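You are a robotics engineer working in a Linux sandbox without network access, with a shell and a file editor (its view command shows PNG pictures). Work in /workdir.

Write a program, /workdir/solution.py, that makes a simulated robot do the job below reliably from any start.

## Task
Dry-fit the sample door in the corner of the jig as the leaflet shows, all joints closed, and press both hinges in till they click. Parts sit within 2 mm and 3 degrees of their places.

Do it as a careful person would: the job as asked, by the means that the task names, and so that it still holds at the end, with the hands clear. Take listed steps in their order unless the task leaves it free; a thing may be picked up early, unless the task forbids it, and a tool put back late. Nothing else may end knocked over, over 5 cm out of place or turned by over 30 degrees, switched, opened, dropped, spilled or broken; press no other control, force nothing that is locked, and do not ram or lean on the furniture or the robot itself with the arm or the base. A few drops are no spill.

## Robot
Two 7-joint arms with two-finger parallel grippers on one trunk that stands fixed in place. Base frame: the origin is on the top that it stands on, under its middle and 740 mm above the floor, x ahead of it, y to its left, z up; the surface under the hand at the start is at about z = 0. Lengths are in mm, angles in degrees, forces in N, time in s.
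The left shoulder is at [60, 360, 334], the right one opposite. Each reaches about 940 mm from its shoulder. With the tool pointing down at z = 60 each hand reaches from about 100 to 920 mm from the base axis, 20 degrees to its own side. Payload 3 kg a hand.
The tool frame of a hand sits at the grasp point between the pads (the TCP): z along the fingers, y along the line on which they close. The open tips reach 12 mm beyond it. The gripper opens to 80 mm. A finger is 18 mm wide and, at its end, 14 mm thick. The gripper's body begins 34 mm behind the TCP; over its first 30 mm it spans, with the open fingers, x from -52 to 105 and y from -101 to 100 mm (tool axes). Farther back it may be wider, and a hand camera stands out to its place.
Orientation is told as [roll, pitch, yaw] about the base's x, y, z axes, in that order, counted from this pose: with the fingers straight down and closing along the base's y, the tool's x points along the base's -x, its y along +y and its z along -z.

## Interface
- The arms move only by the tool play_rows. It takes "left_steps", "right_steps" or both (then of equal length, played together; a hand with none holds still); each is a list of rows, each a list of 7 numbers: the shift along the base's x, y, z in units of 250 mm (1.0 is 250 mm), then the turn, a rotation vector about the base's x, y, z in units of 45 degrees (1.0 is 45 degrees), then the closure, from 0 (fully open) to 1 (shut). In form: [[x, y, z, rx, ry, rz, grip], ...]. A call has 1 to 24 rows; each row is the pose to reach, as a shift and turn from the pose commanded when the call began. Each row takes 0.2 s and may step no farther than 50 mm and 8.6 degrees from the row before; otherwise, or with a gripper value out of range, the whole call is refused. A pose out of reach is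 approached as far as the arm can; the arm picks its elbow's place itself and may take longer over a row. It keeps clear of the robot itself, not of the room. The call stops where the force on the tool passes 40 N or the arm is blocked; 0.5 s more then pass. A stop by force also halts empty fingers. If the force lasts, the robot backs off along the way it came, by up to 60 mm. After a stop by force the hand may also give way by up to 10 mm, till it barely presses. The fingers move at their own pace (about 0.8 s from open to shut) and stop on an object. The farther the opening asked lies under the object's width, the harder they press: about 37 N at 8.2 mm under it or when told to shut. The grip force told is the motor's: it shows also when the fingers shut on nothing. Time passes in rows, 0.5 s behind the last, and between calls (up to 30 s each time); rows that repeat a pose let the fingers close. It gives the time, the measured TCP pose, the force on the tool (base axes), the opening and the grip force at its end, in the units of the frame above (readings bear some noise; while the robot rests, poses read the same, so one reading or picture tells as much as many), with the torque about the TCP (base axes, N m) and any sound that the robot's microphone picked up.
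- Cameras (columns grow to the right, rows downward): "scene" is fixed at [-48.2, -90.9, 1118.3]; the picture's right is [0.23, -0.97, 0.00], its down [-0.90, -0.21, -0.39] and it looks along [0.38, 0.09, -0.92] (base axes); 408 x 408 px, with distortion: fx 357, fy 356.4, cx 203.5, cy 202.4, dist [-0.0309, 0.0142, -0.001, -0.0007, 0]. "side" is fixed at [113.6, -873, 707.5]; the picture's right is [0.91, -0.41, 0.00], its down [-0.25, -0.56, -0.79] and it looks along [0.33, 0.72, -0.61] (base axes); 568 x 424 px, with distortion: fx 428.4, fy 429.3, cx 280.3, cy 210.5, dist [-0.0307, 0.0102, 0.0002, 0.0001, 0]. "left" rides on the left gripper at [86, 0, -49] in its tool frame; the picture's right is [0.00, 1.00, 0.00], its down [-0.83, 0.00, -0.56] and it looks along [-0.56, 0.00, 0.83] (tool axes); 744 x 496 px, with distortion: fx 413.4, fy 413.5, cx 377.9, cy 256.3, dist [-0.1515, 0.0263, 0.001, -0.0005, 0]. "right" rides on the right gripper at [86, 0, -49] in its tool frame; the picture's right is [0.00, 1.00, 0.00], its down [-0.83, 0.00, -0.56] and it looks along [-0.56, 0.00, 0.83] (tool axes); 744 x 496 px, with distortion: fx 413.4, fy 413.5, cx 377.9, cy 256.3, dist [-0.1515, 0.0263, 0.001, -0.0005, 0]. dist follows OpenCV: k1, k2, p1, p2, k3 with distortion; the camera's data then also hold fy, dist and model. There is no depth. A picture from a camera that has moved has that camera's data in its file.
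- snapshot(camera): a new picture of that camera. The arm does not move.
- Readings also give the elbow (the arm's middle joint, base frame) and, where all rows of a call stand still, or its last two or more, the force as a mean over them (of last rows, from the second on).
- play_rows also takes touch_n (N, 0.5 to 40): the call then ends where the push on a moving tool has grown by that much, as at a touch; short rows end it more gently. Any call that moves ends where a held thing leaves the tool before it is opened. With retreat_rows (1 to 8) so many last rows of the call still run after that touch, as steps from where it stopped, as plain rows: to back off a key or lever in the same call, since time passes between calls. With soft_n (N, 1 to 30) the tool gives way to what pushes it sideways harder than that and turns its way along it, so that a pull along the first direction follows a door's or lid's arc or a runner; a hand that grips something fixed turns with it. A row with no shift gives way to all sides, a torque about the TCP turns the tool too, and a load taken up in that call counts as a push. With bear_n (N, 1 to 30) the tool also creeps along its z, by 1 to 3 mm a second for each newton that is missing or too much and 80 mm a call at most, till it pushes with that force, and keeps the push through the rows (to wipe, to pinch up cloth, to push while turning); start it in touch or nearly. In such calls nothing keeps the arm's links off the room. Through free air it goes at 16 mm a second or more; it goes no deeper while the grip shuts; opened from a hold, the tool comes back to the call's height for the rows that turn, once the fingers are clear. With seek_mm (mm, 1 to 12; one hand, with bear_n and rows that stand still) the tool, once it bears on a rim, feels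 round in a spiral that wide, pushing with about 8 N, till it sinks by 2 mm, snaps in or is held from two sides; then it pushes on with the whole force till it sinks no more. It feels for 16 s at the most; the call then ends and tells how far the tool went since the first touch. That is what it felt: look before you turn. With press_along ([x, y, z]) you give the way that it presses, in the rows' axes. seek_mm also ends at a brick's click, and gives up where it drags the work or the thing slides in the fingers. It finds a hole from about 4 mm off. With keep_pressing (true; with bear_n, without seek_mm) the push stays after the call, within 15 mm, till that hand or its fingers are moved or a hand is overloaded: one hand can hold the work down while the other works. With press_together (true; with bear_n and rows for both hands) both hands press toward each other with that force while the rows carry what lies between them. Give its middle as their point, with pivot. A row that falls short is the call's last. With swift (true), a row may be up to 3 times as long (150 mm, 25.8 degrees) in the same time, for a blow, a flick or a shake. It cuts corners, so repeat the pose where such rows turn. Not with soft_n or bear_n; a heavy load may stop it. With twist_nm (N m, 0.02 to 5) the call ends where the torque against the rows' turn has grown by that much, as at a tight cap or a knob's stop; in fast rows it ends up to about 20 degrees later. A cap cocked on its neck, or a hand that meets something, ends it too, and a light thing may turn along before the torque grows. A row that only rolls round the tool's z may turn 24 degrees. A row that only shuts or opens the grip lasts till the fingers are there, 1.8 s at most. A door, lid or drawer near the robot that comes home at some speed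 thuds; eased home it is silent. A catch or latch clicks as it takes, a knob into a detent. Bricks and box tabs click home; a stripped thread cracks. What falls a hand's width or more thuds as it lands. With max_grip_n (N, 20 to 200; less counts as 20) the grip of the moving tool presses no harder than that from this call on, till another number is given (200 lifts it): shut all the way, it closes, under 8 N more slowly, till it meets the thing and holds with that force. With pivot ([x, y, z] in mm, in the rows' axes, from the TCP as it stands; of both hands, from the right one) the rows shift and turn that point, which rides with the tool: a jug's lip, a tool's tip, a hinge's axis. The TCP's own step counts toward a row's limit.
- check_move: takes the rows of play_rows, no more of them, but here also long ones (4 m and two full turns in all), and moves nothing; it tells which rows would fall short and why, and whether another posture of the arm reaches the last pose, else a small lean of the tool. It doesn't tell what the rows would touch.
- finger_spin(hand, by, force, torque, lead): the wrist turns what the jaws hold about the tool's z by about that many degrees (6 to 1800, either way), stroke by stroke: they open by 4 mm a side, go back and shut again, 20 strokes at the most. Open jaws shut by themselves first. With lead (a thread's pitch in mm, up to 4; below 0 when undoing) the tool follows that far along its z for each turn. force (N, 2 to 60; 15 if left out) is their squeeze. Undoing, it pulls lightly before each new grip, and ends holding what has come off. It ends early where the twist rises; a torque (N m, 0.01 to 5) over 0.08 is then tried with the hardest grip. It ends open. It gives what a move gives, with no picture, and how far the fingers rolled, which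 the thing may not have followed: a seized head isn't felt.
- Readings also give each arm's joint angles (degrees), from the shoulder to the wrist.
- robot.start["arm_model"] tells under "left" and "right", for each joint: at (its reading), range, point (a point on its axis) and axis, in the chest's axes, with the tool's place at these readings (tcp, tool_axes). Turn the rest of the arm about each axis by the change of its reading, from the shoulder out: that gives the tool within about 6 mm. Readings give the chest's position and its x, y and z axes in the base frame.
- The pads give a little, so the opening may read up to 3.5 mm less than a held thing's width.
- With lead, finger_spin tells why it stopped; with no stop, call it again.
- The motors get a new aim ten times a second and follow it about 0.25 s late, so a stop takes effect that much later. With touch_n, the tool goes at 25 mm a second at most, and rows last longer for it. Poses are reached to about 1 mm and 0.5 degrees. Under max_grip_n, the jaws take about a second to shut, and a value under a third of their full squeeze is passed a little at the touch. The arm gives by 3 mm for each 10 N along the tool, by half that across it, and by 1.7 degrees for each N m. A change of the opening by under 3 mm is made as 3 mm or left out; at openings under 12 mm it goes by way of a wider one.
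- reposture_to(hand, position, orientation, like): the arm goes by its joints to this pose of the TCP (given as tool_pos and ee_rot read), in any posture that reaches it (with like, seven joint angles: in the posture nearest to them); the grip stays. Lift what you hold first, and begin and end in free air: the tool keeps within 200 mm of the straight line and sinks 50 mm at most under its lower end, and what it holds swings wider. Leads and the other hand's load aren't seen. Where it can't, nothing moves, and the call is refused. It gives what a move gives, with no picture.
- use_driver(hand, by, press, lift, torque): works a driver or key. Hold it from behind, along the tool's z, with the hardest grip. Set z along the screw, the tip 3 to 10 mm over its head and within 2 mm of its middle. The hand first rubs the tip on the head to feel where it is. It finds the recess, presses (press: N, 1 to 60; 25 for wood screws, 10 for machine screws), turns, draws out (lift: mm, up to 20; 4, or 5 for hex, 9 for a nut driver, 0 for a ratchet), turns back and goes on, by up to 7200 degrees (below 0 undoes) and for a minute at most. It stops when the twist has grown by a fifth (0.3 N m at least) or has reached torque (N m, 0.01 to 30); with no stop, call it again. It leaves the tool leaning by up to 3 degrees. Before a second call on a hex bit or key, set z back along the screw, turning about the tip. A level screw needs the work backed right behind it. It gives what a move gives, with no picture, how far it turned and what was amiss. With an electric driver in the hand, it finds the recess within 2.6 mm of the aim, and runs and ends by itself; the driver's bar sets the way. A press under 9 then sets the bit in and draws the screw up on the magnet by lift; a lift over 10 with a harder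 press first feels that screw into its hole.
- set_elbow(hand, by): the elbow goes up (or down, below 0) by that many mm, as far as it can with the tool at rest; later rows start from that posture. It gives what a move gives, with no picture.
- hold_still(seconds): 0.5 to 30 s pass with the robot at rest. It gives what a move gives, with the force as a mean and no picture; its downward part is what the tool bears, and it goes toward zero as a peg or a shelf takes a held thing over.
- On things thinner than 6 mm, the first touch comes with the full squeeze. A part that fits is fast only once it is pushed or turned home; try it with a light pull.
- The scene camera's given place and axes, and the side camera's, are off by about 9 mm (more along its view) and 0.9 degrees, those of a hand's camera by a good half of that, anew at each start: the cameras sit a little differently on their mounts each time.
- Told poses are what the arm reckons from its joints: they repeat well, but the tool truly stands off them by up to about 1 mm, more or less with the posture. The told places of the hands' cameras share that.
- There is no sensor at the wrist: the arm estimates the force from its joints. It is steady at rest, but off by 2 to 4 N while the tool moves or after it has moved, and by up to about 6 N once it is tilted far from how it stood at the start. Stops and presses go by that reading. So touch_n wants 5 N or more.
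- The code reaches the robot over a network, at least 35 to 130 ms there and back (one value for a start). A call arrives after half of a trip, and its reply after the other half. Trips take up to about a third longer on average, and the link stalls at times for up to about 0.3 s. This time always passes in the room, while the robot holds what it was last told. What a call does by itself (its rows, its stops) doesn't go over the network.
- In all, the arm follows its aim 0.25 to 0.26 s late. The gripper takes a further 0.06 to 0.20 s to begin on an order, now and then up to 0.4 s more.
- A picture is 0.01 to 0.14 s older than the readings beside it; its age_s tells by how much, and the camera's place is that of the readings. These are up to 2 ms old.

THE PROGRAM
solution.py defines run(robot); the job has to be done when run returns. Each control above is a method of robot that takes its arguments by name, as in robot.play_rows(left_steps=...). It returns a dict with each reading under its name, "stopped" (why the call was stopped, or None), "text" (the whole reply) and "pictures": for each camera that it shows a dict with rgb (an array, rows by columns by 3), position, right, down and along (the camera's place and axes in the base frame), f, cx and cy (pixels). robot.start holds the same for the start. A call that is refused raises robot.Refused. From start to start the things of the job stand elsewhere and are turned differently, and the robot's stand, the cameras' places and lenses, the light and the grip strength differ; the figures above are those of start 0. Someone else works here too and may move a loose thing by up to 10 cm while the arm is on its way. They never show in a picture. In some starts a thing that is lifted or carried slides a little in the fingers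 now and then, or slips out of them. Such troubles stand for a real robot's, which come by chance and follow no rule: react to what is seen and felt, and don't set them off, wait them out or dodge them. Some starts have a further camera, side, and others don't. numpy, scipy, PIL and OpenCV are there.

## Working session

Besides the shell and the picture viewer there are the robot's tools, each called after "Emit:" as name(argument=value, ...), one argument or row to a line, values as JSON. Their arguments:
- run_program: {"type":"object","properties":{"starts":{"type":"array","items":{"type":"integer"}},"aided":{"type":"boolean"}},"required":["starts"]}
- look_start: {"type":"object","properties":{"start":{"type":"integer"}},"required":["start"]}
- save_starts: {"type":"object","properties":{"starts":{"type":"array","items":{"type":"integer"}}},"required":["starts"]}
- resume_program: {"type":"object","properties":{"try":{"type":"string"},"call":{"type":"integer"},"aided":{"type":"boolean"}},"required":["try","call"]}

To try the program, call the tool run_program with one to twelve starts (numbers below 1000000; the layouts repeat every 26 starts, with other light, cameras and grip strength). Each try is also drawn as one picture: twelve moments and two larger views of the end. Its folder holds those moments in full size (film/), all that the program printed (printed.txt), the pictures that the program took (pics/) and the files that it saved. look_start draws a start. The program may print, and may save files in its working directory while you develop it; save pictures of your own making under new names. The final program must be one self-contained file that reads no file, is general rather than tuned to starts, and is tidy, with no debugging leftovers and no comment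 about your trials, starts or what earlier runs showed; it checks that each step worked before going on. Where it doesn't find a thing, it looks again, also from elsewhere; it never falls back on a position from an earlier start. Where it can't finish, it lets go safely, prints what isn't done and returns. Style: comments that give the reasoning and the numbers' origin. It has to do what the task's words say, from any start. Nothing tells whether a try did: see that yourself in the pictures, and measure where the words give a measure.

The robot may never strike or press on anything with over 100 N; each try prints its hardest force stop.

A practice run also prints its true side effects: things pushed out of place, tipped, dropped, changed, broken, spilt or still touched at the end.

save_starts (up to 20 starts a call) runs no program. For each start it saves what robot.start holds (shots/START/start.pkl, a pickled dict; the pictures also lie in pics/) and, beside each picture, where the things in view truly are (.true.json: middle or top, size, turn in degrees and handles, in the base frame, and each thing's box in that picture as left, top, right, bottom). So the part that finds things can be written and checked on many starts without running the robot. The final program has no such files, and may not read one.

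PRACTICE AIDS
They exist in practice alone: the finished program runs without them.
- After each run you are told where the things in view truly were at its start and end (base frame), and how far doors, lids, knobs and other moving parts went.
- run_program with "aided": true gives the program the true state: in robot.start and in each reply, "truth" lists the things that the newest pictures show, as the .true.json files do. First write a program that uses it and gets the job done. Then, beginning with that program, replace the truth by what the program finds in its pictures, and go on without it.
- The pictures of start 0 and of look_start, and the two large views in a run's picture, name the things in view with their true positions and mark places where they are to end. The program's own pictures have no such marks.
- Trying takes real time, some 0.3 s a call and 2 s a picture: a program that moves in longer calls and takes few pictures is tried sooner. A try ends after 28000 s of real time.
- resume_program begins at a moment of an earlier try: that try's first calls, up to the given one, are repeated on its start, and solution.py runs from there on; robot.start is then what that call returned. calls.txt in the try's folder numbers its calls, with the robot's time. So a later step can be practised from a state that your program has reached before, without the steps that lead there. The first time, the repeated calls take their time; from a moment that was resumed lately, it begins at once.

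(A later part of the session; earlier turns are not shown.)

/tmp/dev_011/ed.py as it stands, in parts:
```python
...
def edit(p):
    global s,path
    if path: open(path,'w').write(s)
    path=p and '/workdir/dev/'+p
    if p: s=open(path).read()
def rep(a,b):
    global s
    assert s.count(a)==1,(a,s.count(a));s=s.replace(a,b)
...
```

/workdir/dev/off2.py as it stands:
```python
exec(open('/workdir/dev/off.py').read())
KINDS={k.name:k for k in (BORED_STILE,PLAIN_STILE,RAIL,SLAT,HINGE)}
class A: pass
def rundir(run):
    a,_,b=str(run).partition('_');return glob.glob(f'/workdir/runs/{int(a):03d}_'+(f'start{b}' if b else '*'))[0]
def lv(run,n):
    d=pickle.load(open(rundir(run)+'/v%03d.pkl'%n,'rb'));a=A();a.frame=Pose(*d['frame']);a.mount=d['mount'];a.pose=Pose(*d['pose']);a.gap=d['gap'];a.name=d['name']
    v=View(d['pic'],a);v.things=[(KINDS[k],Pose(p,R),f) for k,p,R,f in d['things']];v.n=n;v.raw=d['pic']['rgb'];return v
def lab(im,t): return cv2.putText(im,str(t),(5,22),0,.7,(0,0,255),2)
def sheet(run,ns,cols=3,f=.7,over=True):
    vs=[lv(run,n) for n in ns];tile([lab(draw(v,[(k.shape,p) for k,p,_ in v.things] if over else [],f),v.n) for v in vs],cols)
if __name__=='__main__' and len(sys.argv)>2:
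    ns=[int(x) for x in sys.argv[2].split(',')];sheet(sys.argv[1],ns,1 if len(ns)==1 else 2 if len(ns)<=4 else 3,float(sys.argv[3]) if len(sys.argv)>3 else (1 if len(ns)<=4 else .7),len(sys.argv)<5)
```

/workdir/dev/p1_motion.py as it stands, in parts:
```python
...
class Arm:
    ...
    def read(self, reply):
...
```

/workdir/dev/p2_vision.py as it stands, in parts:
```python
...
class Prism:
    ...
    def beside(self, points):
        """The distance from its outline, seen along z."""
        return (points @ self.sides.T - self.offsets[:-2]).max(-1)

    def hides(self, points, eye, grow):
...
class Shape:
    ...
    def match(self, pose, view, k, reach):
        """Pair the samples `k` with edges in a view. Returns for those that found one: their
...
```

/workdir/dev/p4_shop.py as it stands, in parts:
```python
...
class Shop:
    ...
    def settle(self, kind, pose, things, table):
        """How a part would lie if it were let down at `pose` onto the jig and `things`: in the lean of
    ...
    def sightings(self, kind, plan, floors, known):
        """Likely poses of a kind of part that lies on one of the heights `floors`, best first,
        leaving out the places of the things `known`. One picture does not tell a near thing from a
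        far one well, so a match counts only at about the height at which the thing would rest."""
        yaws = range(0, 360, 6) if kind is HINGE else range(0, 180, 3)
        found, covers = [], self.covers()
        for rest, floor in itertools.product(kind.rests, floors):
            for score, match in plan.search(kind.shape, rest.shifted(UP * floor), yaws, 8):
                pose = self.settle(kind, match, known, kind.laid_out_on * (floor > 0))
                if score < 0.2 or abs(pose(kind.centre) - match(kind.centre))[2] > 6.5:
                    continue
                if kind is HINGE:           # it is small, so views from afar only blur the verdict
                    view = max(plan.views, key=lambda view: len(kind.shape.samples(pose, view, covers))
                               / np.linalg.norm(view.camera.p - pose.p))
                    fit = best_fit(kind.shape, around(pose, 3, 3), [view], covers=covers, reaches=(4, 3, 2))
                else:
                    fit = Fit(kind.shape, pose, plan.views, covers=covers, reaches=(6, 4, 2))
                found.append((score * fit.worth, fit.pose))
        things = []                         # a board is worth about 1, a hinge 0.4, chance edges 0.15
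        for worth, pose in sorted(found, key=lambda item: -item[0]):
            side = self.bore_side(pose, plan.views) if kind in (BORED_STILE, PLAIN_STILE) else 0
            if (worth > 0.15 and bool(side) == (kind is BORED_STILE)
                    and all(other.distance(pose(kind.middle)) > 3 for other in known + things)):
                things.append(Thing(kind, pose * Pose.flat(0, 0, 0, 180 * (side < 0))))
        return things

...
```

```bash
cd /workdir && sed -n 1,340p dev/p5_job.py
```

```text
# ---------------------------------------------------------------------------------------------
# The job
# ---------------------------------------------------------------------------------------------

HOVER = 75.0                # above a grip: the camera then sees a board's sides and one end
CARRY_FLOOR = DOOR_TOP + 14                 # what is carried stays above this
TOUCH = 9.0                 # N; safely over the 2 to 6 N by which the force reading drifts
HARDEST_PRESS = 32.0        # N; a push fit needs up to 25 N, and the robot stops itself at 40 N
ATTEMPTS = 8                # looks at one part before the whole door is looked at again
PATIENCE = 12               # setbacks on one part before the job is given up
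ROUNDS = 70                 # looks at the whole door; eleven do if nothing goes wrong
NEAR, NEAR_ENOUGH = 0.8, 1.4                # mm aimed for and mm accepted, of the 2 mm allowed
SHALLOW = 4.6               # fingers that hold the frame no deeper than this pass over the slats
PANEL_MIDDLE = vec(128.5, 152.5, PANEL_TOP)


class Step:
    """One part of the leaflet's sequence. `place` is its pose in the finished door. It is laid
    down at the offset `way[0]` from there and slid along the further offsets. An offset below zero
    lies beyond a stop: the arm gives 1.5 mm for 10 N, so the joint is closed with about 10 N."""

    def __init__(self, name, kind, x, y, yaw, way):
        self.name, self.kind, self.way = name, kind, np.array(way, float)
        self.place = Pose.flat(x, y, PANEL_TOP if kind is SLAT else DOOR_TOP, yaw)

    def at(self, offset):
        return self.place.shifted((*offset, 0))

    def error(self, pose):
        """Offset (x, y, z) of a pose from the place, and its turn in degrees."""
        return pose.p - self.place.p, wrap(pose.yaw - self.place.yaw, 180 if self.kind is SLAT else 360)

    def off(self, pose, limit):
        """Whether a pose is off by over `limit` along x and along y. Where a fence or a groove's
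        bottom stops the part, a little beyond is the camera's error. A slat that stands a little
        proud is left to the second rail."""
        offset, yaw = self.error(pose)
        stopped = (self.way[-1] < 0) | (self.kind is SLAT)
        off = (offset[:2] > (limit, 2.5 if self.kind is SLAT else limit)) | (offset[:2] < -np.maximum(limit, 2 * stopped))
        off[0] |= abs(yaw) > limit or abs(offset[2]) > 1.5
        return off

    def in_line(self, pose):
        """Whether a part lies so that it may be caught in a joint. Along its length it may have been
        shoved by a hand's width."""
        offset, yaw = self.error(pose)
        furthest = self.way[0] + 12 + 95 * np.abs(self.place.R[:2, 0])
        return (offset[:2] > -12).all() and (offset[:2] < furthest).all() and abs(wrap(yaw, 180)) < 10

    def under_way(self, pose):
        """Whether a part lies where it can be slid home from. The last slat may have tipped over
        the battens' ends."""
        offset, yaw = self.error(pose)
        return self.in_line(pose) and (offset > (-3, -3, -5)).all() and offset[2] < 2.5 and abs(yaw) < 8


# The door is 257 by 305 mm, with the 40 mm slats centred in it. The grooves are a good millimetre
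# deeper than the slats need, so the slats and the second rail are set by measure and not against a
# stop. Slats are laid a finger's thickness apart; the last one must still touch the battens.
STEPS = ([Step("bored stile", BORED_STILE, 28.5, 152.5, 90, [(4.5, 14), (1, 4), (-1.5, -1.5)]),
          Step("first rail", RAIL, 128.5, 28.5, 180, [(23, 12), (14, -0.3), (-1.5, -1.2)])]
         + [Step(f"slat {k + 1}", SLAT, 68.6 + 40.15 * k, 152.4, 90, [(gap, 20), (gap, 0)])
            for k, gap in enumerate((27, 23, 23, 19.5))]
         + [Step("second rail", RAIL, 128.5, 276.5, 0, [(23, 25), (13, 17), (0.4, 17), (0.4, 0), (-1.2, 0)]),
            Step("plain stile", PLAIN_STILE, 228.5, 152.5, -90, [(29, 12), (16, -0.3), (-2, -1.2)])])


def hover(pose):
    return above(pose, HOVER)


def load_of(thing, grip):
    """Points of a held thing, in tool axes. It may swivel between the pads, so it is taken to reach
    as far as it would with 20 degrees either way; soon after that it meets the hand's body."""
    outline = grip.inverse()(thing.kind.outline)
    return np.vstack([outline @ turn(1, swivel) for swivel in (-20, 20)])


def lifted(pose, load):
    return above(pose, max(40, CARRY_FLOOR + 8 - pose(with_tips(load))[:, 2].min()))


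def pinch(x, depth, yaw, pitch):
    """A grip across a board, in the board's frame, with the tips `depth` under its top face."""
    lowest = TIP * math.cos(math.radians(pitch)) + FINGER_WIDTH / 2 * abs(math.sin(math.radians(pitch)))
    return Pose((x, 0, lowest - depth), tool_axes(yaw, pitch))


def tipped(thing):
    return thing.pose.R[2, 2] < math.cos(math.radians(4))


def arm_way(hinge):
    """The heading in which a lying hinge's arm points."""
    return math.degrees(math.atan2(hinge.R[1, 2], hinge.R[0, 2]))


def lying_grip(hinge, along, heading, pitch, lowest):
    """A grip on a lying hinge's arm, `along` mm from the flange, in the hinge's frame. The heading
    counts from the way the arm points; the TCP stays `lowest` above the floor."""
    point = hinge((0, ARM_MIDDLE, along))
    point[2] = max(point[2], HINGE.lowest(hinge) + lowest)
    return hinge.inverse() * Pose(point, tool_axes(arm_way(hinge) + heading, pitch))


def tilted_grip(hinge):
    """The hand leans over the arm's tip by 47 degrees: its body then just clears the floor."""
    return lying_grip(hinge, ARM_TOP - 13, 0, 47, 18)


def wing_grip(hinge, side, heading, pitch):
    """A grip on a lying hinge from a dowel's end to the flange's face, clear of the cup. The
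    hand's long side then lies along the hinge, which suits one that lies close by the leaflet."""
    point = hinge((28.5 * side, -3, -3.3))
    point[2] = HINGE.lowest(hinge) + 15 + abs(pitch) / 12
    return hinge.inverse() * Pose(point, tool_axes(arm_way(hinge) + heading, pitch))


def upright_grip(heading, pitch):
    """From above. At the heading 90 the camera sees the flange and, past it, the bores."""
    return Pose((0, ARM_MIDDLE, ARM_TOP - 13), tool_axes(heading, pitch))


class Joiner(Shop):
    """Puts the door together. Each part is looked at, the action that its state calls for is
    done, and it is looked at again, until it lies in its place."""

    def __init__(self, robot):
        super().__init__(robot)
        self.held = None                    # the thing in the busy hand, and the grip on it
        self.bumps = []                     # where the fingers met something unknown on this part
        self.closed = False                 # whether the last look showed every joint closed

    @property
    def boards(self):
        return [thing for thing in self.fitted if thing.kind is not HINGE]

    # -- gripping -----------------------------------------------------------------------------

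    def finger_room(self, thing, tool, width):
        """How far each finger may open beyond `width` and still be as far off the neighbours;
        0 if it would come down on one, or on the table."""
        for spare in (4, 3, 2.2, 1.6):
            points = tool([(x, side * (width / 2 + y), TIP - z) for side in (1, -1) for x in (-9, 0, 9)
                           for y in np.linspace(2, FINGER_THICK + 2 * spare, 4) for z in (0, 5, 10)])
            if min(points[:, 2].min(), *(body.distance(points).min() for body in self.others(thing) + JIG_BODIES)) > 0:
                return spare
        return 0

    def grip_option(self, thing, grip, width, penalty, goal, askew=0):
        """An option for `choose`: gripping a thing across `width` and bringing it to the pose
        `goal`. Jaws that come `askew` turn the thing to themselves as they shut."""
        tool = Pose(thing.pose(grip.p), turn(2, askew) @ thing.pose.R @ grip.R)
        span = width
        if thing.kind is HINGE:
            span = 16 + (width + 24 * abs(math.sin(math.radians(askew)))) / math.cos(math.radians(askew))
        spare = self.finger_room(thing, tool, span)
        penalty += (4 - spare) ** 2 + 6 * sum(np.linalg.norm(tool.p - bump) < 19 for bump in self.bumps)
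        return (penalty, [[hover(pose), pose] for pose in (tool, goal * grip)],
                thing.pose.inverse() * tool, grip, width, span + 2 * max(spare, 1.5))

    def close_on(self, arm, thing, grip, width, opening):
        """Take a last look from just above a thing, come down to a grip with the jaws at `opening`,
        shut them and check the width held. The tips feel their way from above its top."""
        arm.set_gap(FULL_GAP)
        if not self.measure(thing, [self.snap(arm)], partly=True):
            raise Trouble(f"the {thing.kind.name} is not where it was")
        tool = thing.pose * grip
        arm.closure = 1 - opening / FULL_GAP
        top = max(DOOR_TOP, thing.pose(thing.kind.corners)[:, 2].max())
        arm.go(above(tool, max(20, top + 5 + TIP - tool.p[2])), settle=1)
        if arm.move(tool, 10, touch_n=TOUCH):
            self.bumps.append(tool.p)
            raise Trouble("the fingers met something on their way down")
        arm.set_gap(0)
        if not width - 6 < arm.gap < width + 2:
            raise Trouble("the grip missed")

    def take(self, thing, options):
        """Grip a thing in the best of some ways. The posture is chosen with the way to its goal in
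        mind. Returns the arm, the grip and where the hand is to bring it."""
        def way_on(arm, option):
            _, ((over, tool), (_, put)), _, grip, _, _ = option
            load = load_of(thing, grip)
            start, end = max(over, lifted(tool, load), key=lambda pose: pose.p[2]), lifted(put, load)
            return arm.glide(start, end, arm.choices([start, tool]), arm.choices([end, put]), CARRY_FLOOR, load)

        arm, option = self.choose(options, further=lambda arm, option: way_on(arm, option)[0])
        _, (poses, (_, put)), approach, grip, width, opening = option
        _, chain = way_on(arm, option)
        self.use(arm)
        arm.travel(poses, like=None if chain is None else chain[0])
        self.close_on(arm, thing, approach, width, opening)
        return arm, grip, put

    def carry(self, arm, thing, grip, put):
        """Lift what the hand grips and bring it over `put`: gliding low if the arm can, so that it
        does not fall far if it slips, and else by any free way."""
        load, self.held = load_of(thing, grip), (thing, grip)
        arm.go(lifted(arm.aim, load), 12)
        poses = [lifted(put, load), put, hover(put)]
        _, chain = arm.glide(arm.aim, poses[0], (np.zeros(1), arm.joints[None]), arm.choices(poses), CARRY_FLOOR, load)
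        if chain is None or not arm.follow(chain[1:], CARRY_FLOOR - 4, load):
            arm.travel(poses, CARRY_FLOOR, load)
        if arm.gap < 5:
            raise Trouble(f"the {thing.kind.name} has slipped out")

    def set_down(self, arm, put, press):
        """Lower what is held till it lies. It may have slid down in the fingers by some mm."""
        arm.go(above(put, 20), 12)
        if not arm.move(above(put, 6), 4, touch_n=TOUCH):
            arm.move(above(put, -press), 1.5, touch_n=TOUCH)
        if arm.pose.p[2] > put.p[2] + 8:
            raise Trouble("something is in the way where a part is to be set down")

    def let_go(self, arm, spare):
        self.held = None
        arm.set_gap(min(FULL_GAP, arm.gap + 1 + 2 * spare))
        arm.go(above(arm.aim, 12), 12)
        arm.go(above(arm.aim, HOVER - 12), 35)

    def recover(self):
        """After a setback: put down what is still held, right where it is, and rise clear."""
        self.setbacks += 1
        arm = self.busy
        if self.held:
            thing, grip = self.held
            arm.set_gap(0)                  # if it has slipped out, the fingers may still be closing
            if arm.gap > 5 and arm.force[2] < TOUCH:
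                lowest = (arm.pose * grip.inverse())(thing.kind.corners)[:, 2].min()
                arm.move(above(arm.aim, -lowest - 3), 3, touch_n=TOUCH)
            thing.pose, self.held = arm.pose * grip.inverse(), None
        if arm.closure > 0.99 and arm.gap > 2:
            arm.set_gap(min(FULL_GAP, arm.gap + 6))
        arm.move(above(arm.aim, max(5, LOOK_FLOOR + TIP + 5 - arm.aim.p[2])), 20)

    # -- boards -------------------------------------------------------------------------------

    def draw_out(self, arm, thing, step):
        """If the gripped part lies in or near its place, open its joints the way they close."""
        offset = step.error(thing.pose)[0][:2]
        if step.in_line(thing.pose):
            for stop in step.way[::-1]:
                arm.move(arm.aim.shifted((*np.maximum(0, stop - offset), 0)), 3, touch_n=20)
                offset = np.maximum(offset, stop)

    def drag_cost(self, thing, shift):
        """How poor a shift along the table is as a way to make a board easy to grip. It should meet
        nothing, and end with room at its sides, well inside the table and away from the shoulders."""
        kind, frame = thing.kind, self.arms[0].frame
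        rim, goal = thing.pose(kind.shape.points - UP * kind.thick / 3), thing.pose.shifted(shift)
        swept = np.vstack([rim + shift * share for share in np.linspace(0.1, 1, 10)])
        cost = np.linalg.norm(shift) / 50 + 10 * (not self.finger_room(thing, goal * pinch(0, 5, 0, 0), kind.width + 10))
        for body in self.others(thing) + JIG_BODIES:
            if body.distance(swept).min() < min(0, body.distance(rim).min()) - 1:
                cost += 8 if body in self.loose else 30
        before, during = (self.room.distance(frame(points), True).min() for points in (rim, swept))
        cost += 30 * (during < min(10, before)) + np.abs(goal.p[:2] - np.clip(goal.p[:2], *WELL_INSIDE)).sum() / 30
        return cost + sum(max(0, 260 - np.linalg.norm((frame(goal.p) - arm.shoulder)[:2])) for arm in self.arms) / 10

    def drag(self, thing):
        """Where there is no room to grip a board, the shut fingers bear on its top with some 15 N
        and slide it out. The stroke is brisk: on a slow one they creep over the paint."""
        shifts = [turn(2, way)[:, 0] * far for way in range(0, 360, 30) for far in (30, 60, 100, 150)]
        shifts = sorted(((self.drag_cost(thing, shift), shift) for shift in shifts), key=lambda pair: pair[0])[:16]
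        options = []
        for x, heading, pitch in itertools.product((0, -0.2, 0.2, -0.4, 0.4), range(0, 360, 30), (0, 20, 40, 55)):
            start = thing.pose * pinch(x * thing.kind.length, 0, heading, pitch)
            if any(np.isfinite(arm.cost([start])) for arm in self.arms):
                options += [(cost + abs(x) * 12 + pitch / 15,
                             [[above(start, 30), start, start.shifted(shift), above(start.shifted(shift), 30)]])
                            for cost, shift in shifts]
        arm, (_, (poses,)) = self.choose(options)
        _, start, end, _ = poses
        self.use(arm)
        arm.travel(poses)
        arm.closure = 1.0
        arm.go(above(start, 12), settle=3)
        if not arm.move(above(start, -12), 1.5, touch_n=TOUCH):
            raise Trouble(f"the {thing.kind.name} is not under the fingers")
        arm.move(above(arm.aim, -4), 2)
        arm.move(arm.aim.shifted(end.p - start.p), 14)
        thing.pose = thing.pose.shifted((arm.pose.p - start.p) * (1, 1, 0))
        arm.go(above(arm.aim, 34), 20)

    def board_options(self, thing, step, goals):
        """Grips on a board for which the fingers have room, with the poses `goals` to bring it to.
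        The frame's parts are held by their top 8 mm, so that the fingers clear fence and battens.
        A board that is held off its middle tends to swivel, but one right under a shoulder is
        reached only near an end."""
        kind, options = thing.kind, []
        for goal, x, yaw, pitch in itertools.product(goals, (0, -15, 15, -30, 30, -45, 45, -60, 60, -80, 80),
                                                     (0, 180), (0, 12, -10, 18, 24, 34, -20)):
            if kind is not SLAT:
                depth = SHALLOW if step.in_line(thing.pose) else 8
            elif x * goal.R[1, 0] > 70:     # here and near the middle, the fingers miss rest and battens
                x, depth = math.copysign(87, x), 8.5
            else:
                depth = 8.5 if abs(x) <= 15 else 5
            spot = thing.pose((x, 0, 0))
            grip = pinch(x, min(depth, spot[2] - JIG_TOP * on_jig(spot) - 1), yaw, pitch)
            if abs(x) < kind.length / 2 - 10 and self.finger_room(thing, thing.pose * grip, kind.width):
                penalty = abs(pitch) / 5 + min(abs(x) / 12, 4) + abs(x) / 60 + 3 * (depth < 8)
                options.append(self.grip_option(thing, grip, kind.width, penalty, goal))
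        return options

    def move_board(self, thing, step, goal, flips):
        """Carry a board to a pose, either way round if it `flips`, and set it down without letting go."""
        goals = [goal * Pose.flat(0, 0, 0, 180 * k) for k in range(1 + flips)]
        try:
            arm, grip, put = self.take(thing, self.board_options(thing, step, goals))
        except OutOfReach:
            self.drag(thing)
            raise Trouble(f"the {thing.kind.name} had to be dragged out first") from None
        self.draw_out(arm, thing, step)
        self.loosen(thing)
        self.carry(arm, thing, grip, put)
        self.set_down(arm, put, 0.5)
        return arm, grip

    def lay(self, thing, step):
        """Bring a board to the jig. A slat goes on into the rail's groove before it is let go, since
        the last one would tip off the battens' ends."""
        arm, grip = self.move_board(thing, step, step.at(step.way[0]), step.kind is SLAT)
        if step.kind is SLAT:
            arm.move(arm.aim.shifted((*(step.way[1] - step.way[0]), 0)), 3, touch_n=TOUCH)
        laid = arm.pose * grip.inverse()
        thing.pose = Pose.flat(*laid.p[:2], step.place.p[2], laid.yaw)
        self.let_go(arm, 1.5 if step.kind is SLAT else 2.2)

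    def take_out(self, thing, step):
        """Undo a step: draw the part out the way it went in, and put it back where it was found."""
        arm, grip = self.move_board(thing, step, thing.home, True)
        thing.pose = Pose.flat(*thing.home.p, (arm.pose * grip.inverse()).yaw)
        self.let_go(arm, 2.2)

    def slide(self, thing, step, trim):
        """Slide a part of the frame home. If it is out by more than a little, a joint may have jammed,
        so it is drawn open first."""
```

```bash
cd /workdir && sed -n 341,660p dev/p5_job.py
```

```text
        options = [self.grip_option(thing, pinch(x, SHALLOW, yaw, pitch), thing.kind.width,
                                    abs(pitch) / 3 + (x / 15) ** 2, step.place)
                   for x, yaw, pitch in itertools.product((0, -20, 20, -45, 45), (0, 180), (0, 12, 24))]
        arm, (_, (poses, _), _, grip, width, opening) = self.choose(options)
        self.use(arm)
        arm.travel(poses)
        self.close_on(arm, thing, grip, width, opening)
        offset = step.error(thing.pose)[0][:2]
        for stop in step.way[-2:0:-1] if offset.max() > 2.5 else ():
            if (offset < stop - 1).any():
                offset = np.maximum(offset, stop)
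                arm.move(step.at(offset) * grip, 3, touch_n=20)
        for stop in step.way[1:-1]:
            if (offset > stop + 1).any():
                offset = np.minimum(offset, stop)
                arm.move(step.at(offset + trim) * grip, 4, touch_n=20)
        arm.move(step.at(step.way[-1] + trim) * grip, 3, settle=2, touch_n=20)
        thing.pose = step.at(np.maximum(0, (arm.pose * grip.inverse()).p - step.place.p)[:2])
        self.let_go(arm, 2.2)

    def push(self, thing, step, axis, trim):
        """Push a slat or stile toward the back fence (axis 0) or the side fence (axis 1) with the
        fingers' edges. Along its side they are spread, which squares it. At a slat's end they are
        shut, and keep 7 mm off its middle: the first slat lies partly under the stile's lip."""
        offset, yaw = step.error(thing.pose)
        back = np.eye(3)[axis]
        half = (thing.kind.width, thing.kind.length)[axis] / 2 + FINGER_WIDTH / 2
        end = step.place.p + back * (half + trim[axis]) + ((offset[0] + 7) * axis, 0, 0)
        end[2] = TIP + (JIG_TOP + 2.5 if tipped(thing) else BATTEN_TOP - 1.5)
        run = back * (max(0, offset[axis]) + 6 + 0.8 * abs(yaw))
        options = []
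        for heading in (180 + 90 * axis, 90 * axis):
            tool = Pose(end, tool_axes(heading))
            options.append((float(heading < 180), [[hover(tool.shifted(run)), tool.shifted(run), tool, hover(tool)]]))
        arm, (_, (poses,)) = self.choose(options)
        _, start, tool, _ = poses
        self.use(arm)
        arm.travel(poses)
        arm.closure = 1 - (50, 0)[axis] / FULL_GAP
        arm.go(above(start, 22), settle=2)
        if arm.move(start, 10, touch_n=TOUCH):
            raise Trouble("the fingers met something on their way down")
        arm.move(tool, 3, settle=1, touch_n=15)
        offset[axis] = max(0, (arm.pose.p - end) @ back)
        thing.pose = step.at(offset[:2])
        arm.go(arm.aim.shifted(back * 4))
        arm.go(hover(arm.aim), 35)

    def fit_board(self, thing, step):
        trim, aimed, nudges = np.zeros(2), np.zeros(2, bool), 0
        for _ in range(ATTEMPTS):
            self.observe(thing)
            offset = step.error(thing.pose)[0][:2]
            off = step.off(thing.pose, NEAR if nudges < 3 else NEAR_ENOUGH)
            if not off.any():
                return
            if (aimed & (offset > 2.5)).any():
                thing.groove_known &= step.kind in (BORED_STILE, SLAT)
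                raise Trouble(f"the {step.name} has jammed")
            # What is left after a slide or push is the arm's own error; the next one allows for it.
            trim -= 0.7 * offset * (aimed & off & (offset > -2.5))
            aimed[:] = False
            if not step.under_way(thing.pose):
                self.lay(thing, step)
                continue
            if step.kind is SLAT:
                axis = int(offset[1] > 2.5 and not (tipped(thing) and offset[0] > 2.5))
                self.push(thing, step, axis, trim)
                aimed[axis] = True
            else:
                self.slide(thing, step, trim)
                aimed[:] = True
            nudges += 1
        raise Trouble(f"the {step.name} could not be fitted")

    # -- keeping the door together ------------------------------------------------------------

    def loosen(self, thing):
        if thing in self.fitted:
            self.fitted.remove(thing)
            self.loose.append(thing)

    def locate(self, thing, step, view, covers):
        """Whether a picture of the door shows a fitted part in its place, or else shoved along its
        joints; its pose is then kept. Only the edges that no other part touches can be judged. An
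        inner slat is not tried sideways, since its beads look like edges."""
        askew = itertools.product((0, 9), (0, 9, -9))
        if step.kind is SLAT:
            outermost = not any(later.kind is SLAT for later in self.boards[STEPS.index(step) + 1:])
            askew = [(x, 0) for x in (0, 9, 18, 27) if outermost or x == 0]
        best, most = None, 1.5
        for (x, yaw), y in itertools.product(askew, range(0, 100, 9)):
            fit = Fit(step.kind.shape, step.at((x, y)) * Pose.flat(0, 0, 0, yaw), [view], (5, 5, 0, 0, 0, 2), covers)
            if step.error(fit.pose)[0].min() < -3:
                continue
            if x == y == yaw == 0 and all(fit.shares > 0.35):
                best = fit
                break
            if fit.hits.sum() - 0.6 * fit.shown.sum() > most:
                best, most = fit, fit.hits.sum() - 0.6 * fit.shown.sum()
        if best:
            thing.pose = best.pose
        return bool(best)

    def review(self):
        """Look at the door so far. If a part has been knocked out of it, those that came later are
        taken out too, so that the work can go on from there in the leaflet's order."""
        begun, boards = [], self.boards
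        if self.target:
            self.observe(self.target)
            begun = [(self.target.pose, self.target.kind.body)]
            if self.target.kind is not HINGE and on_jig(self.target.pose.p):
                boards.append(self.target)
        view = self.look_down(DOOR_CORNERS, 300)
        self.anchor(view, self.target)
        for k, (thing, step) in enumerate(zip(self.boards, STEPS)):
            if not self.locate(thing, step, view, self.covers(thing) + begun):
                self.search(thing)
            if not step.under_way(thing.pose):
                for later in list(zip(boards, STEPS))[:k:-1]:
                    self.take_out(*later)
                self.loosen(thing)
                self.target = thing
                return

    def open_joint(self, limit):
        """The part to bear on if a joint has opened by over `limit`, as (thing, step, axis), or None.
        Toward the back fence, the outermost stile or slat drives all the others before it. Gaps of
        up to 4 mm in an unfinished frame are closed by the steps to come; a finished one holds its
        slats and the rails' ends."""
        parts = list(zip(self.boards, STEPS))
        finished = len(parts) == len(STEPS)
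        parts = [(thing, step) for thing, step in parts if not (finished and step.kind is SLAT)]
        for thing, step in parts:
            if step.off(thing.pose, limit if finished else 4)[1]:
                return thing, step, 1
        parts = [(thing, step) for thing, step in parts if step.kind is not RAIL]
        if any(step.off(thing.pose, limit if finished else 4)[0] for thing, step in parts):
            return *parts[-1], 0
        return None

    def close_up(self, thing, step, axis):
        if step.kind in (BORED_STILE, SLAT):        # hinges or neighbours leave no room for a grip
            self.push(thing, step, axis, np.minimum(step.way[-1], 0))
        else:
            self.slide(thing, step, np.zeros(2))

    # -- hinges -------------------------------------------------------------------------------

    def staging_options(self, thing):
        hinge, options = thing.pose, []
        self.mark_hinges()
        if hinge.R[2, 2] > 0.9:
            place = Pose(PANEL_MIDDLE + UP * CUP_DEPTH, turn(2, 90))
            return [self.grip_option(thing, upright_grip(heading, pitch), ARM_WIDTH, abs(pitch) / 10, place)
                    for heading, pitch in itertools.product(range(0, 360, 90), (0, 15, -15, 30))]
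        # With its arm toward the first hinge, the second has to lie further off for the next grip.
        for way, off in ((90, 0), (-90, 28 * (len(self.fitted) > len(STEPS)))):
            place = Pose(PANEL_MIDDLE + (off, -0.6 * way, hinge.p[2] - HINGE.lowest(hinge)),
                         turn(2, way - arm_way(hinge)) @ hinge.R)
            tilted = place * tilted_grip(place)
            later = min(15, *(arm.cost([hover(tilted), tilted]) for arm in self.arms))
            for heading, askew, pitch in itertools.product((0, 180), (0, -15, 15, -30, 30, -42, 42), (0, 20, -10, 35, 47)):
                grip = lying_grip(hinge, 44 + abs(askew) / 6, heading, pitch, 15 + abs(pitch) / 14)
                options.append(self.grip_option(thing, grip, ARM_WIDTH, later + abs(askew) / 6 + abs(pitch) / 10,
                                                place, askew))
            for side, heading, pitch in itertools.product((1, -1), (90, 270), (0, 20)):
                options.append(self.grip_option(thing, wing_grip(hinge, side, heading, pitch), 15,
                                                later + 4 + pitch / 5, place))
        return options

    def stage(self, thing):
        """Bring a hinge from wherever it is to the middle of the door's panel. There is room there
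        for the next grip, which there may not be beside the leaflet."""
        arm, grip, put = self.take(thing, self.staging_options(thing))
        self.carry(arm, thing, grip, put)
        self.set_down(arm, put, 1.5)
        thing.pose = put * grip.inverse()
        self.let_go(arm, 12)

    def stand_up(self, thing):
        """Turn a staged hinge upright and stand it on a rail. The hand ends leaning the other
        way by 60 degrees, camera down, so the camera has to hang beyond the door's edge."""
        side, options = np.sign(thing.pose.R[2, 1]), []
        for x, (y, yaw), askew in itertools.product((150, 110), ((280, 0), (25, 180)), (0, -25, 25)):
            stand = Pose.flat(x, y, DOOR_TOP + CUP_DEPTH, yaw + askew + 90 - 90 * side)
            options.append(self.grip_option(thing, tilted_grip(thing.pose), ARM_WIDTH, abs(askew) / 12, stand))
        arm, grip, put = self.take(thing, options)
        self.carry(arm, thing, grip, put)
        self.set_down(arm, put, 1)
        thing.pose = put * grip.inverse()
        self.let_go(arm, 14)

    def line_up(self, arm, grip, seat):
        """Where the hand has to be for the held hinge to sit in its bores, from one picture that
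        shows both. The hinge may have slid or swivelled between the pads."""
        view = self.snap(arm)
        guesses = [arm.pose * Pose((x, 0, z), np.eye(3)) * grip.inverse() for z in (0, 5, 10) for x in (0, -3, 3)]
        held = best_fit(HELD_HINGE, guesses, [view], (5, 1, 5, 0.5, 3, 0.5), reaches=(14, 8, 5, 3), axes=arm.pose.R)
        bores = Fit(BORES, seat, [view], (3, 3, 0, 0, 0, 1), [(held.pose, body) for body in HINGE_BODIES])
        if held.share < 0.58 or bores.share < 0.7:
            raise Trouble("the hinge and its bores are not clearly seen")
        return bores.pose * held.pose.inverse() * arm.pose

    def insert(self, arm, put):
        """Lower a hinge into its bores. They are 0.7 mm wider than it is, so where it meets their
        rim it is tried that far to each side; feeling round under load would drag the door."""
        for aside in ((0, 0), (0.7, 0), (-0.7, 0), (0, 0.7), (0, -0.7)):
            over = put.shifted((*aside, CUP_DEPTH + 2.5))
            arm.go(over, 6, settle=1)
            arm.go(over.shifted((over.p - arm.pose.p) * (1, 1, 0)), settle=1)
            arm.move(above(arm.aim, -CUP_DEPTH), 1.5, touch_n=TOUCH)
            if arm.pose.p[2] < put.p[2] + 6:
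                return
        raise Trouble("the hinge does not enter its bores")

    def press_in(self, thing, seat):
        """Take an upright hinge from above, put it into its bores unless it is there already, and
        bear on it about 4 N harder at a time. True once it has clicked."""
        options = [self.grip_option(thing, upright_grip(90, pitch), ARM_WIDTH, abs(pitch) / 2, seat)
                   for pitch in (0, -10, 10, 20)]
        arm, grip, put = self.take(thing, options)
        arm.clicked = False
        if np.linalg.norm(thing.pose.p - seat.p) > 6:
            self.carry(arm, thing, grip, put)
            arm.go(above(put, 28), 12)
            self.insert(arm, self.line_up(arm, grip, seat))
        thing.pose = seat
        for _ in range(20):
            if arm.clicked or arm.force[2] > HARDEST_PRESS or arm.move(above(arm.aim, -2), settle=1):
                break
        arm.move(arm.pose, 3, settle=1)     # unwinds the arm, which would else flick the door
        self.let_go(arm, 8)
        return arm.clicked

    def fit_hinge(self, thing, seat):
        for _ in range(ATTEMPTS):
            self.observe(thing)
            hinge = thing.pose
            try:
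                if hinge.R[2, 2] > 0.9:
                    if self.press_in(thing, seat):
                        return
                elif abs(hinge.R[1, 2]) > 0.85 and (np.abs(hinge((0, 0, 55)) - PANEL_MIDDLE)[:2] < (36, 25)).all():
                    self.stand_up(thing)
                else:
                    self.stage(thing)
            except OutOfReach:
                self.setbacks += 1
                self.stage(thing)
        raise Trouble("a hinge could not be pressed in")

    # -- the whole ----------------------------------------------------------------------------

    def next_loose(self, kind):
        """The next part of a kind. Boards are taken from the far side, so that those close to a
        shoulder have room round them in their turn; hinges from the side away from the leaflet."""
        for height in (380, 300, 440, None):
            things = [thing for thing in self.loose if thing.kind is kind]
            if things:
                return min(things, key=lambda thing: -thing.pose((0, 0, 30))[1] if kind is HINGE else thing.pose.p[0])
            if height:
                self.survey(height)
        raise Trouble(f"no {kind.name} is to be seen")

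    def fit_next(self):
        count = len(self.boards)
        thing = self.target = self.target or self.next_loose(STEPS[count].kind if count < len(STEPS) else HINGE)
        if thing.kind is HINGE:
            self.fit_hinge(thing, self.boards[0].pose * SEATS[len(self.fitted) - count])
        else:
            self.fit_board(thing, STEPS[count])
        self.loose.remove(thing)
        self.fitted.append(thing)
        self.target, self.setbacks, self.bumps = None, 0, []

    def build(self):
        """Look at the door and do the first thing that it lacks, until it lacks nothing. A gap
        that will not close is given up by and by, so that it does not hold up the hinges."""
        self.get_ready()
        closings = 0
        for _ in range(ROUNDS):
            try:
                if self.fitted:
                    self.review()
                joint = self.open_joint(min(1 + 0.15 * closings, 1.8))
                if joint and closings < 7:
                    closings += 1
                    self.close_up(*joint)
                elif len(self.fitted) < sum(NEEDED.values()):
                    self.fit_next()
                    closings = 0
                else:
                    self.closed = not joint
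                    return
            except Trouble:
                if self.setbacks >= PATIENCE:
                    raise
                self.recover()

    def stand_back(self):
        """Put down whatever is held, and take the hand away from the work."""
        if self.busy:
            self.recover()
            self.park(self.busy)


def run(robot):
    joiner = Joiner(robot)
    for part in (joiner.build, joiner.stand_back):
        try:
            part()
        except Trouble as trouble:
            print(f"Stopped: {trouble}.")
    boards = len(joiner.boards)
    to_do = [step.name for step in STEPS[boards:]] + ["first hinge", "second hinge"][len(joiner.fitted) - boards:]
    to_do += [] if joiner.closed else ["a last look that shows all joints closed"]
    print("Not done: " + ", ".join(to_do) if to_do else "The door is closed and both hinges have clicked in.")
```

```bash
cd /workdir && cat dev/ed.py; cat /tmp/s1.py; cat /tmp/t1.py; cat /tmp/h8.py; cat /tmp/s_old.txt | cut -c1-150
```

```text
path=None
def edit(p):
    global s,path
    if path: open(path,'w').write(s)
    path=p and '/workdir/dev/'+p
    if p: s=open(path).read()
def rep(a,b):
    global s
    assert s.count(a)==1,(a,s.count(a));s=s.replace(a,b)
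def between(a,b,new):
    global s
    i=s.index(a);j=s.index(b,i) if b else len(s);s=s[:i]+new+s[j:]
import sys,glob
ver=sys.argv[1];runs=sys.argv[2:];sys.argv=sys.argv[:1]
src=open('/workdir/dev/off.py').read()
if ver=='old': src=src.replace('/workdir/dev/p[0-9]_*.py','/workdir/dev/old38/p[0-9]_*.py')
exec(src);exec(open('/workdir/dev/off2.py').read().split('\n',1)[1])
def tl(p): return round(math.degrees(math.acos(np.clip(p.R[2,2],-1,1))))
for run in runs:
  for d in sorted(glob.glob(f'/workdir/runs/{int(run):03d}_*')):
    if '> search' not in open(d+'/log.txt').read(): continue
    r=run+'_'+d.split('start')[1];ns=[int(f[-7:-4]) for f in sorted(glob.glob(d+'/v*.pkl'))];vs=[lv(r,n) for n in ns];done=set()
    for i,v in enumerate(vs):
        if v.camera.p[2]<335 or len(v.things)<10 or v.camera.p[2]>445: continue
        hit=None
        for w in vs[i+1:i+5]:
            for k,p,f in w.things:
                if not any(k is k2 and np.linalg.norm(p.p-p2.p)<1e-6 for k2,p2,_ in v.things) and not f: hit=hit or (w.n,k,p,w)
            if hit: break
        if not hit or hit[0] in done: continue
        m,kind,true,w=hit
        if not v.sees(v.project(true(kind.middle))) or abs(v.camera.p[2]-400)>62: continue
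        old=[t for t in v.things if not any(t[0] is k2 and np.linalg.norm(t[1].p-p2.p)<1e-6 for k2,p2,_ in w.things)]
        if len(old)!=1: continue
        done.add(m)
        s=Shop.__new__(Shop);s.loose=[];s.fitted=[]
        for t in v.things:
            if t is not old[0]: (s.fitted if t[2] else s.loose).append(Thing(t[0],t[1]))
        e=v.camera;c=e.p-e.R[:,2]*e.p[2]/e.R[2,2];x,y=(c[:2]+e.p[:2])/2
        t0=time.time()
        plan=Plan([v],np.maximum(AREA[0],(x-300,y-340)),np.minimum(AREA[1],(x+300,y+340)),1.5 if kind is HINGE and ver!='old' else 2.5)
        f=s.sightings(kind,plan,FLOORS,s.loose+s.fitted)
        rank=[j for j,t in enumerate(f) if np.linalg.norm((t.pose(kind.middle)-true(kind.middle))[:2])<12 and abs(wrap(t.pose.yaw-true.yaw,180))<10 and abs(tl(t.pose)-tl(true))<20]
        print(r,v.n,kind.name,true.p.round(),tl(true),'rank',rank[:1],'of',len(f),(f[rank[0]].pose.p.round(),tl(f[rank[0]].pose)) if rank else '','%.0fs'%(time.time()-t0),flush=True)
import sys
sys.argv=sys.argv[:1]
exec(open('/tmp/h8.py').read().split("if __name__")[0])
t=time.time();v=lv('38_161',80);print(time.time()-t);s=shop(v);x,y=160,190
import cProfile,pstats
plan = Plan([v], np.maximum(AREA[0], (x - 300, y - 340)), np.minimum(AREA[1], (x + 300, y + 340)), 1.5)
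cProfile.run('f=s.sightings(HINGE,plan,FLOORS,s.loose+s.fitted)','/tmp/prof')
pstats.Stats('/tmp/prof').sort_stats('cumtime').print_stats(9)
print([(t.pose.p.round(),round(t.pose.yaw)) for t in f],len(HINGE.skin))
import sys
sys.argv=sys.argv[:1]
exec(open('/workdir/dev/off2.py').read())
def shop(v):
    s=Shop.__new__(Shop);s.loose=[];s.fitted=[]
    for k,p,f in v.things:
        if f: s.fitted.append(Thing(k,p))
        elif k is not HINGE or p.p[0]<0: s.loose.append(Thing(k,p))
    return s
if __name__=='__main__':
  for n in (79,80,90,93):
    v=lv('38_161',n);s=shop(v);x,y=160,190
    plan = Plan([v], np.maximum(AREA[0], (x - 300, y - 340)), np.minimum(AREA[1], (x + 300, y + 340)), 2.5)
    t=time.time();kind=HINGE;covers=s.covers();found=[]
    for (ri,rest), floor in itertools.product(enumerate(kind.rests), FLOORS):
        for score, pose in plan.search(kind.shape, rest.shifted(UP * floor), range(0,360,6), 8):
            footing = s.footing(kind, pose, floor, s.fitted+s.loose)
            near=np.linalg.norm(pose((0,5,30))[:2]-(178,246))<25
            if (score < 0.2 or not footing) and not near: continue
            fit = best_fit(kind.shape, around(pose, 2, 2), [v], covers=covers, reaches=(4, 3, 2))
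            found.append((round(score*footing*fit.worth,3),round(score,2),footing,round(fit.worth,2),ri,floor,fit.pose.p.round(),round(fit.pose.yaw),near))
    print(n,time.time()-t)
    for i,f in enumerate(sorted(found,key=lambda f:-f[0])):
        if i<4 or f[-1] and f[4]==2: print('  ',i,f)
38_154 54 slat [213. 172.  18.] 0 rank [0] of 1 (array([213., 173.,  18.]), 0) 1s
38_154 69 rail [ 206. -253.   19.] 0 rank [0] of 2 (array([ 206., -252.,   19.]), 0) 1s
38_154 79 plain stile [ 112. -113.   19.] 0 rank [0] of 1 (array([ 113., -113.,   19.]), 0) 1s
38_155 61 rail [159. 277.  31.] 0 rank [0] of 6 (array([158., 277.,  31.]), 0) 1s
38_156 23 bored stile [165. -85.  19.] 0 rank [0] of 1 (array([166., -85.,  19.]), 0) 1s
38_156 74 plain stile [ 122. -192.   19.] 0 rank [0] of 1 (array([ 122., -192.,   19.]), 0) 1s
38_157 23 bored stile [ 34. 162.  31.] 0 rank [0] of 1 (array([ 34., 162.,  31.]), 0) 1s
38_157 75 hinge [-66. 636.  18.] 108 rank [0] of 2 (array([-66., 637.,  18.]), 108) 4s
38_159 23 bored stile [129. -92.  19.] 0 rank [] of 1  1s
38_161 71 hinge [-109.  558.   18.] 108 rank [0] of 4 (array([-109.,  558.,   18.]), 108) 5s
38_161 118 hinge [178. 215.  44.] 90 rank [0] of 1 (array([178., 218.,  38.]), 90) 7s
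38_161 135 hinge [178. 215.  44.] 90 rank [] of 2  15s
38_161 166 hinge [224. 439.  37.] 95 rank [0] of 1 (array([223., 443.,  19.]), 90) 4s
38_161 181 hinge [178. 218.  44.] 77 rank [] of 1  4s
38_161 189 hinge [128. 101.  44.] 90 rank [0] of 1 (array([128., 101.,  44.]), 90) 7s
```

```bash
cd /workdir && cat > /tmp/e.py <<'EOF'
exec(open('/workdir/dev/ed.py').read())
edit('p2_vision.py')
rep("""        return (points @ self.sides.T - self.offsets[:-2]).max(-1)
""","""        return np.max([points @ side - offset for side, offset in zip(self.sides, self.offsets)], 0)
""")
edit('p4_shop.py')
rep("""                pose = self.settle(kind, match, known, kind.laid_out_on * (floor > 0))
                if score < 0.2 or abs(pose(kind.centre) - match(kind.centre))[2] > 6.5:
                    continue
""","""                if score < 0.2:
                    break
                pose = self.settle(kind, match, known, kind.laid_out_on * (floor > 0))
                if abs(pose(kind.centre) - match(kind.centre))[2] > 6.5:
                    continue
""")
edit(None)
EOF
python3 /tmp/e.py && OMP_NUM_THREADS=1 timeout 200 python3 /tmp/t1.py | cut -c1-160 | tail -22; OMP_NUM_THREADS=1 timeout 350 python3 /tmp/s1.py new 38 | cut -c1-150
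```

```text
0.008701086044311523
Thu Dec 31 22:00:48 2026    /tmp/prof

         4609444 function calls (4602937 primitive calls) in 15.688 seconds

   Ordered by: cumulative time
   List reduced from 321 to 9 due to restriction <9>

   ncalls  tottime  percall  cumtime  percall filename:lineno(function)
        1    0.000    0.000   15.688   15.688 {built-in method builtins.exec}
        1    0.000    0.000   15.688   15.688 <string>:1(<module>)
        1    0.005    0.005   15.688   15.688 <string>:1192(sightings)
      120    1.098    0.009    5.965    0.050 <string>:1172(settle)
       44    0.003    0.000    5.846    0.133 <string>:743(best_fit)
      220    0.024    0.000    5.844    0.027 <string>:691(__init__)
       15    2.587    0.172    3.794    0.253 <string>:798(search)


[(array([178., 217.,  44.]), -3), (array([159., 227.,  43.]), -101), (array([155., 209.,  44.]), -179), (array([14., 71., 42.]), -87), (array([171., 231.,  41.]
38_154 54 slat [213. 172.  18.] 0 rank [0] of 1 (array([213., 173.,  18.]), 0) 1s
38_154 69 rail [ 206. -253.   19.] 0 rank [0] of 2 (array([ 206., -252.,   19.]), 0) 1s
38_154 79 plain stile [ 112. -113.   19.] 0 rank [0] of 1 (array([ 113., -113.,   19.]), 0) 1s
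38_155 61 rail [159. 277.  31.] 0 rank [0] of 7 (array([158., 277.,  31.]), 0) 1s
38_156 23 bored stile [165. -85.  19.] 0 rank [0] of 1 (array([166., -85.,  19.]), 0) 1s
38_156 74 plain stile [ 122. -192.   19.] 0 rank [0] of 1 (array([ 122., -192.,   19.]), 0) 1s
38_157 23 bored stile [ 34. 162.  31.] 0 rank [0] of 1 (array([ 34., 162.,  31.]), 0) 1s
38_157 75 hinge [-66. 636.  18.] 108 rank [0] of 2 (array([-66., 637.,  17.]), 108) 5s
38_159 23 bored stile [129. -92.  19.] 0 rank [] of 1  1s
38_161 71 hinge [-109.  558.   18.] 108 rank [0] of 5 (array([-109.,  558.,   17.]), 108) 6s
38_161 118 hinge [178. 215.  44.] 90 rank [0] of 5 (array([178., 218.,  44.]), 81) 13s
38_161 135 hinge [178. 215.  44.] 90 rank [0] of 3 (array([178., 218.,  44.]), 81) 8s
38_161 166 hinge [224. 439.  37.] 95 rank [0] of 1 (array([223., 443.,  19.]), 90) 7s
38_161 181 hinge [178. 218.  44.] 77 rank [0] of 5 (array([177., 216.,  43.]), 78) 7s
38_161 189 hinge [128. 101.  44.] 90 rank [0] of 4 (array([128., 101.,  44.]), 90) 13s
38_163 70 plain stile [ -17. -117.   19.] 0 rank [0] of 1 (array([ -17., -116.,   19.]), 0) 1s
```

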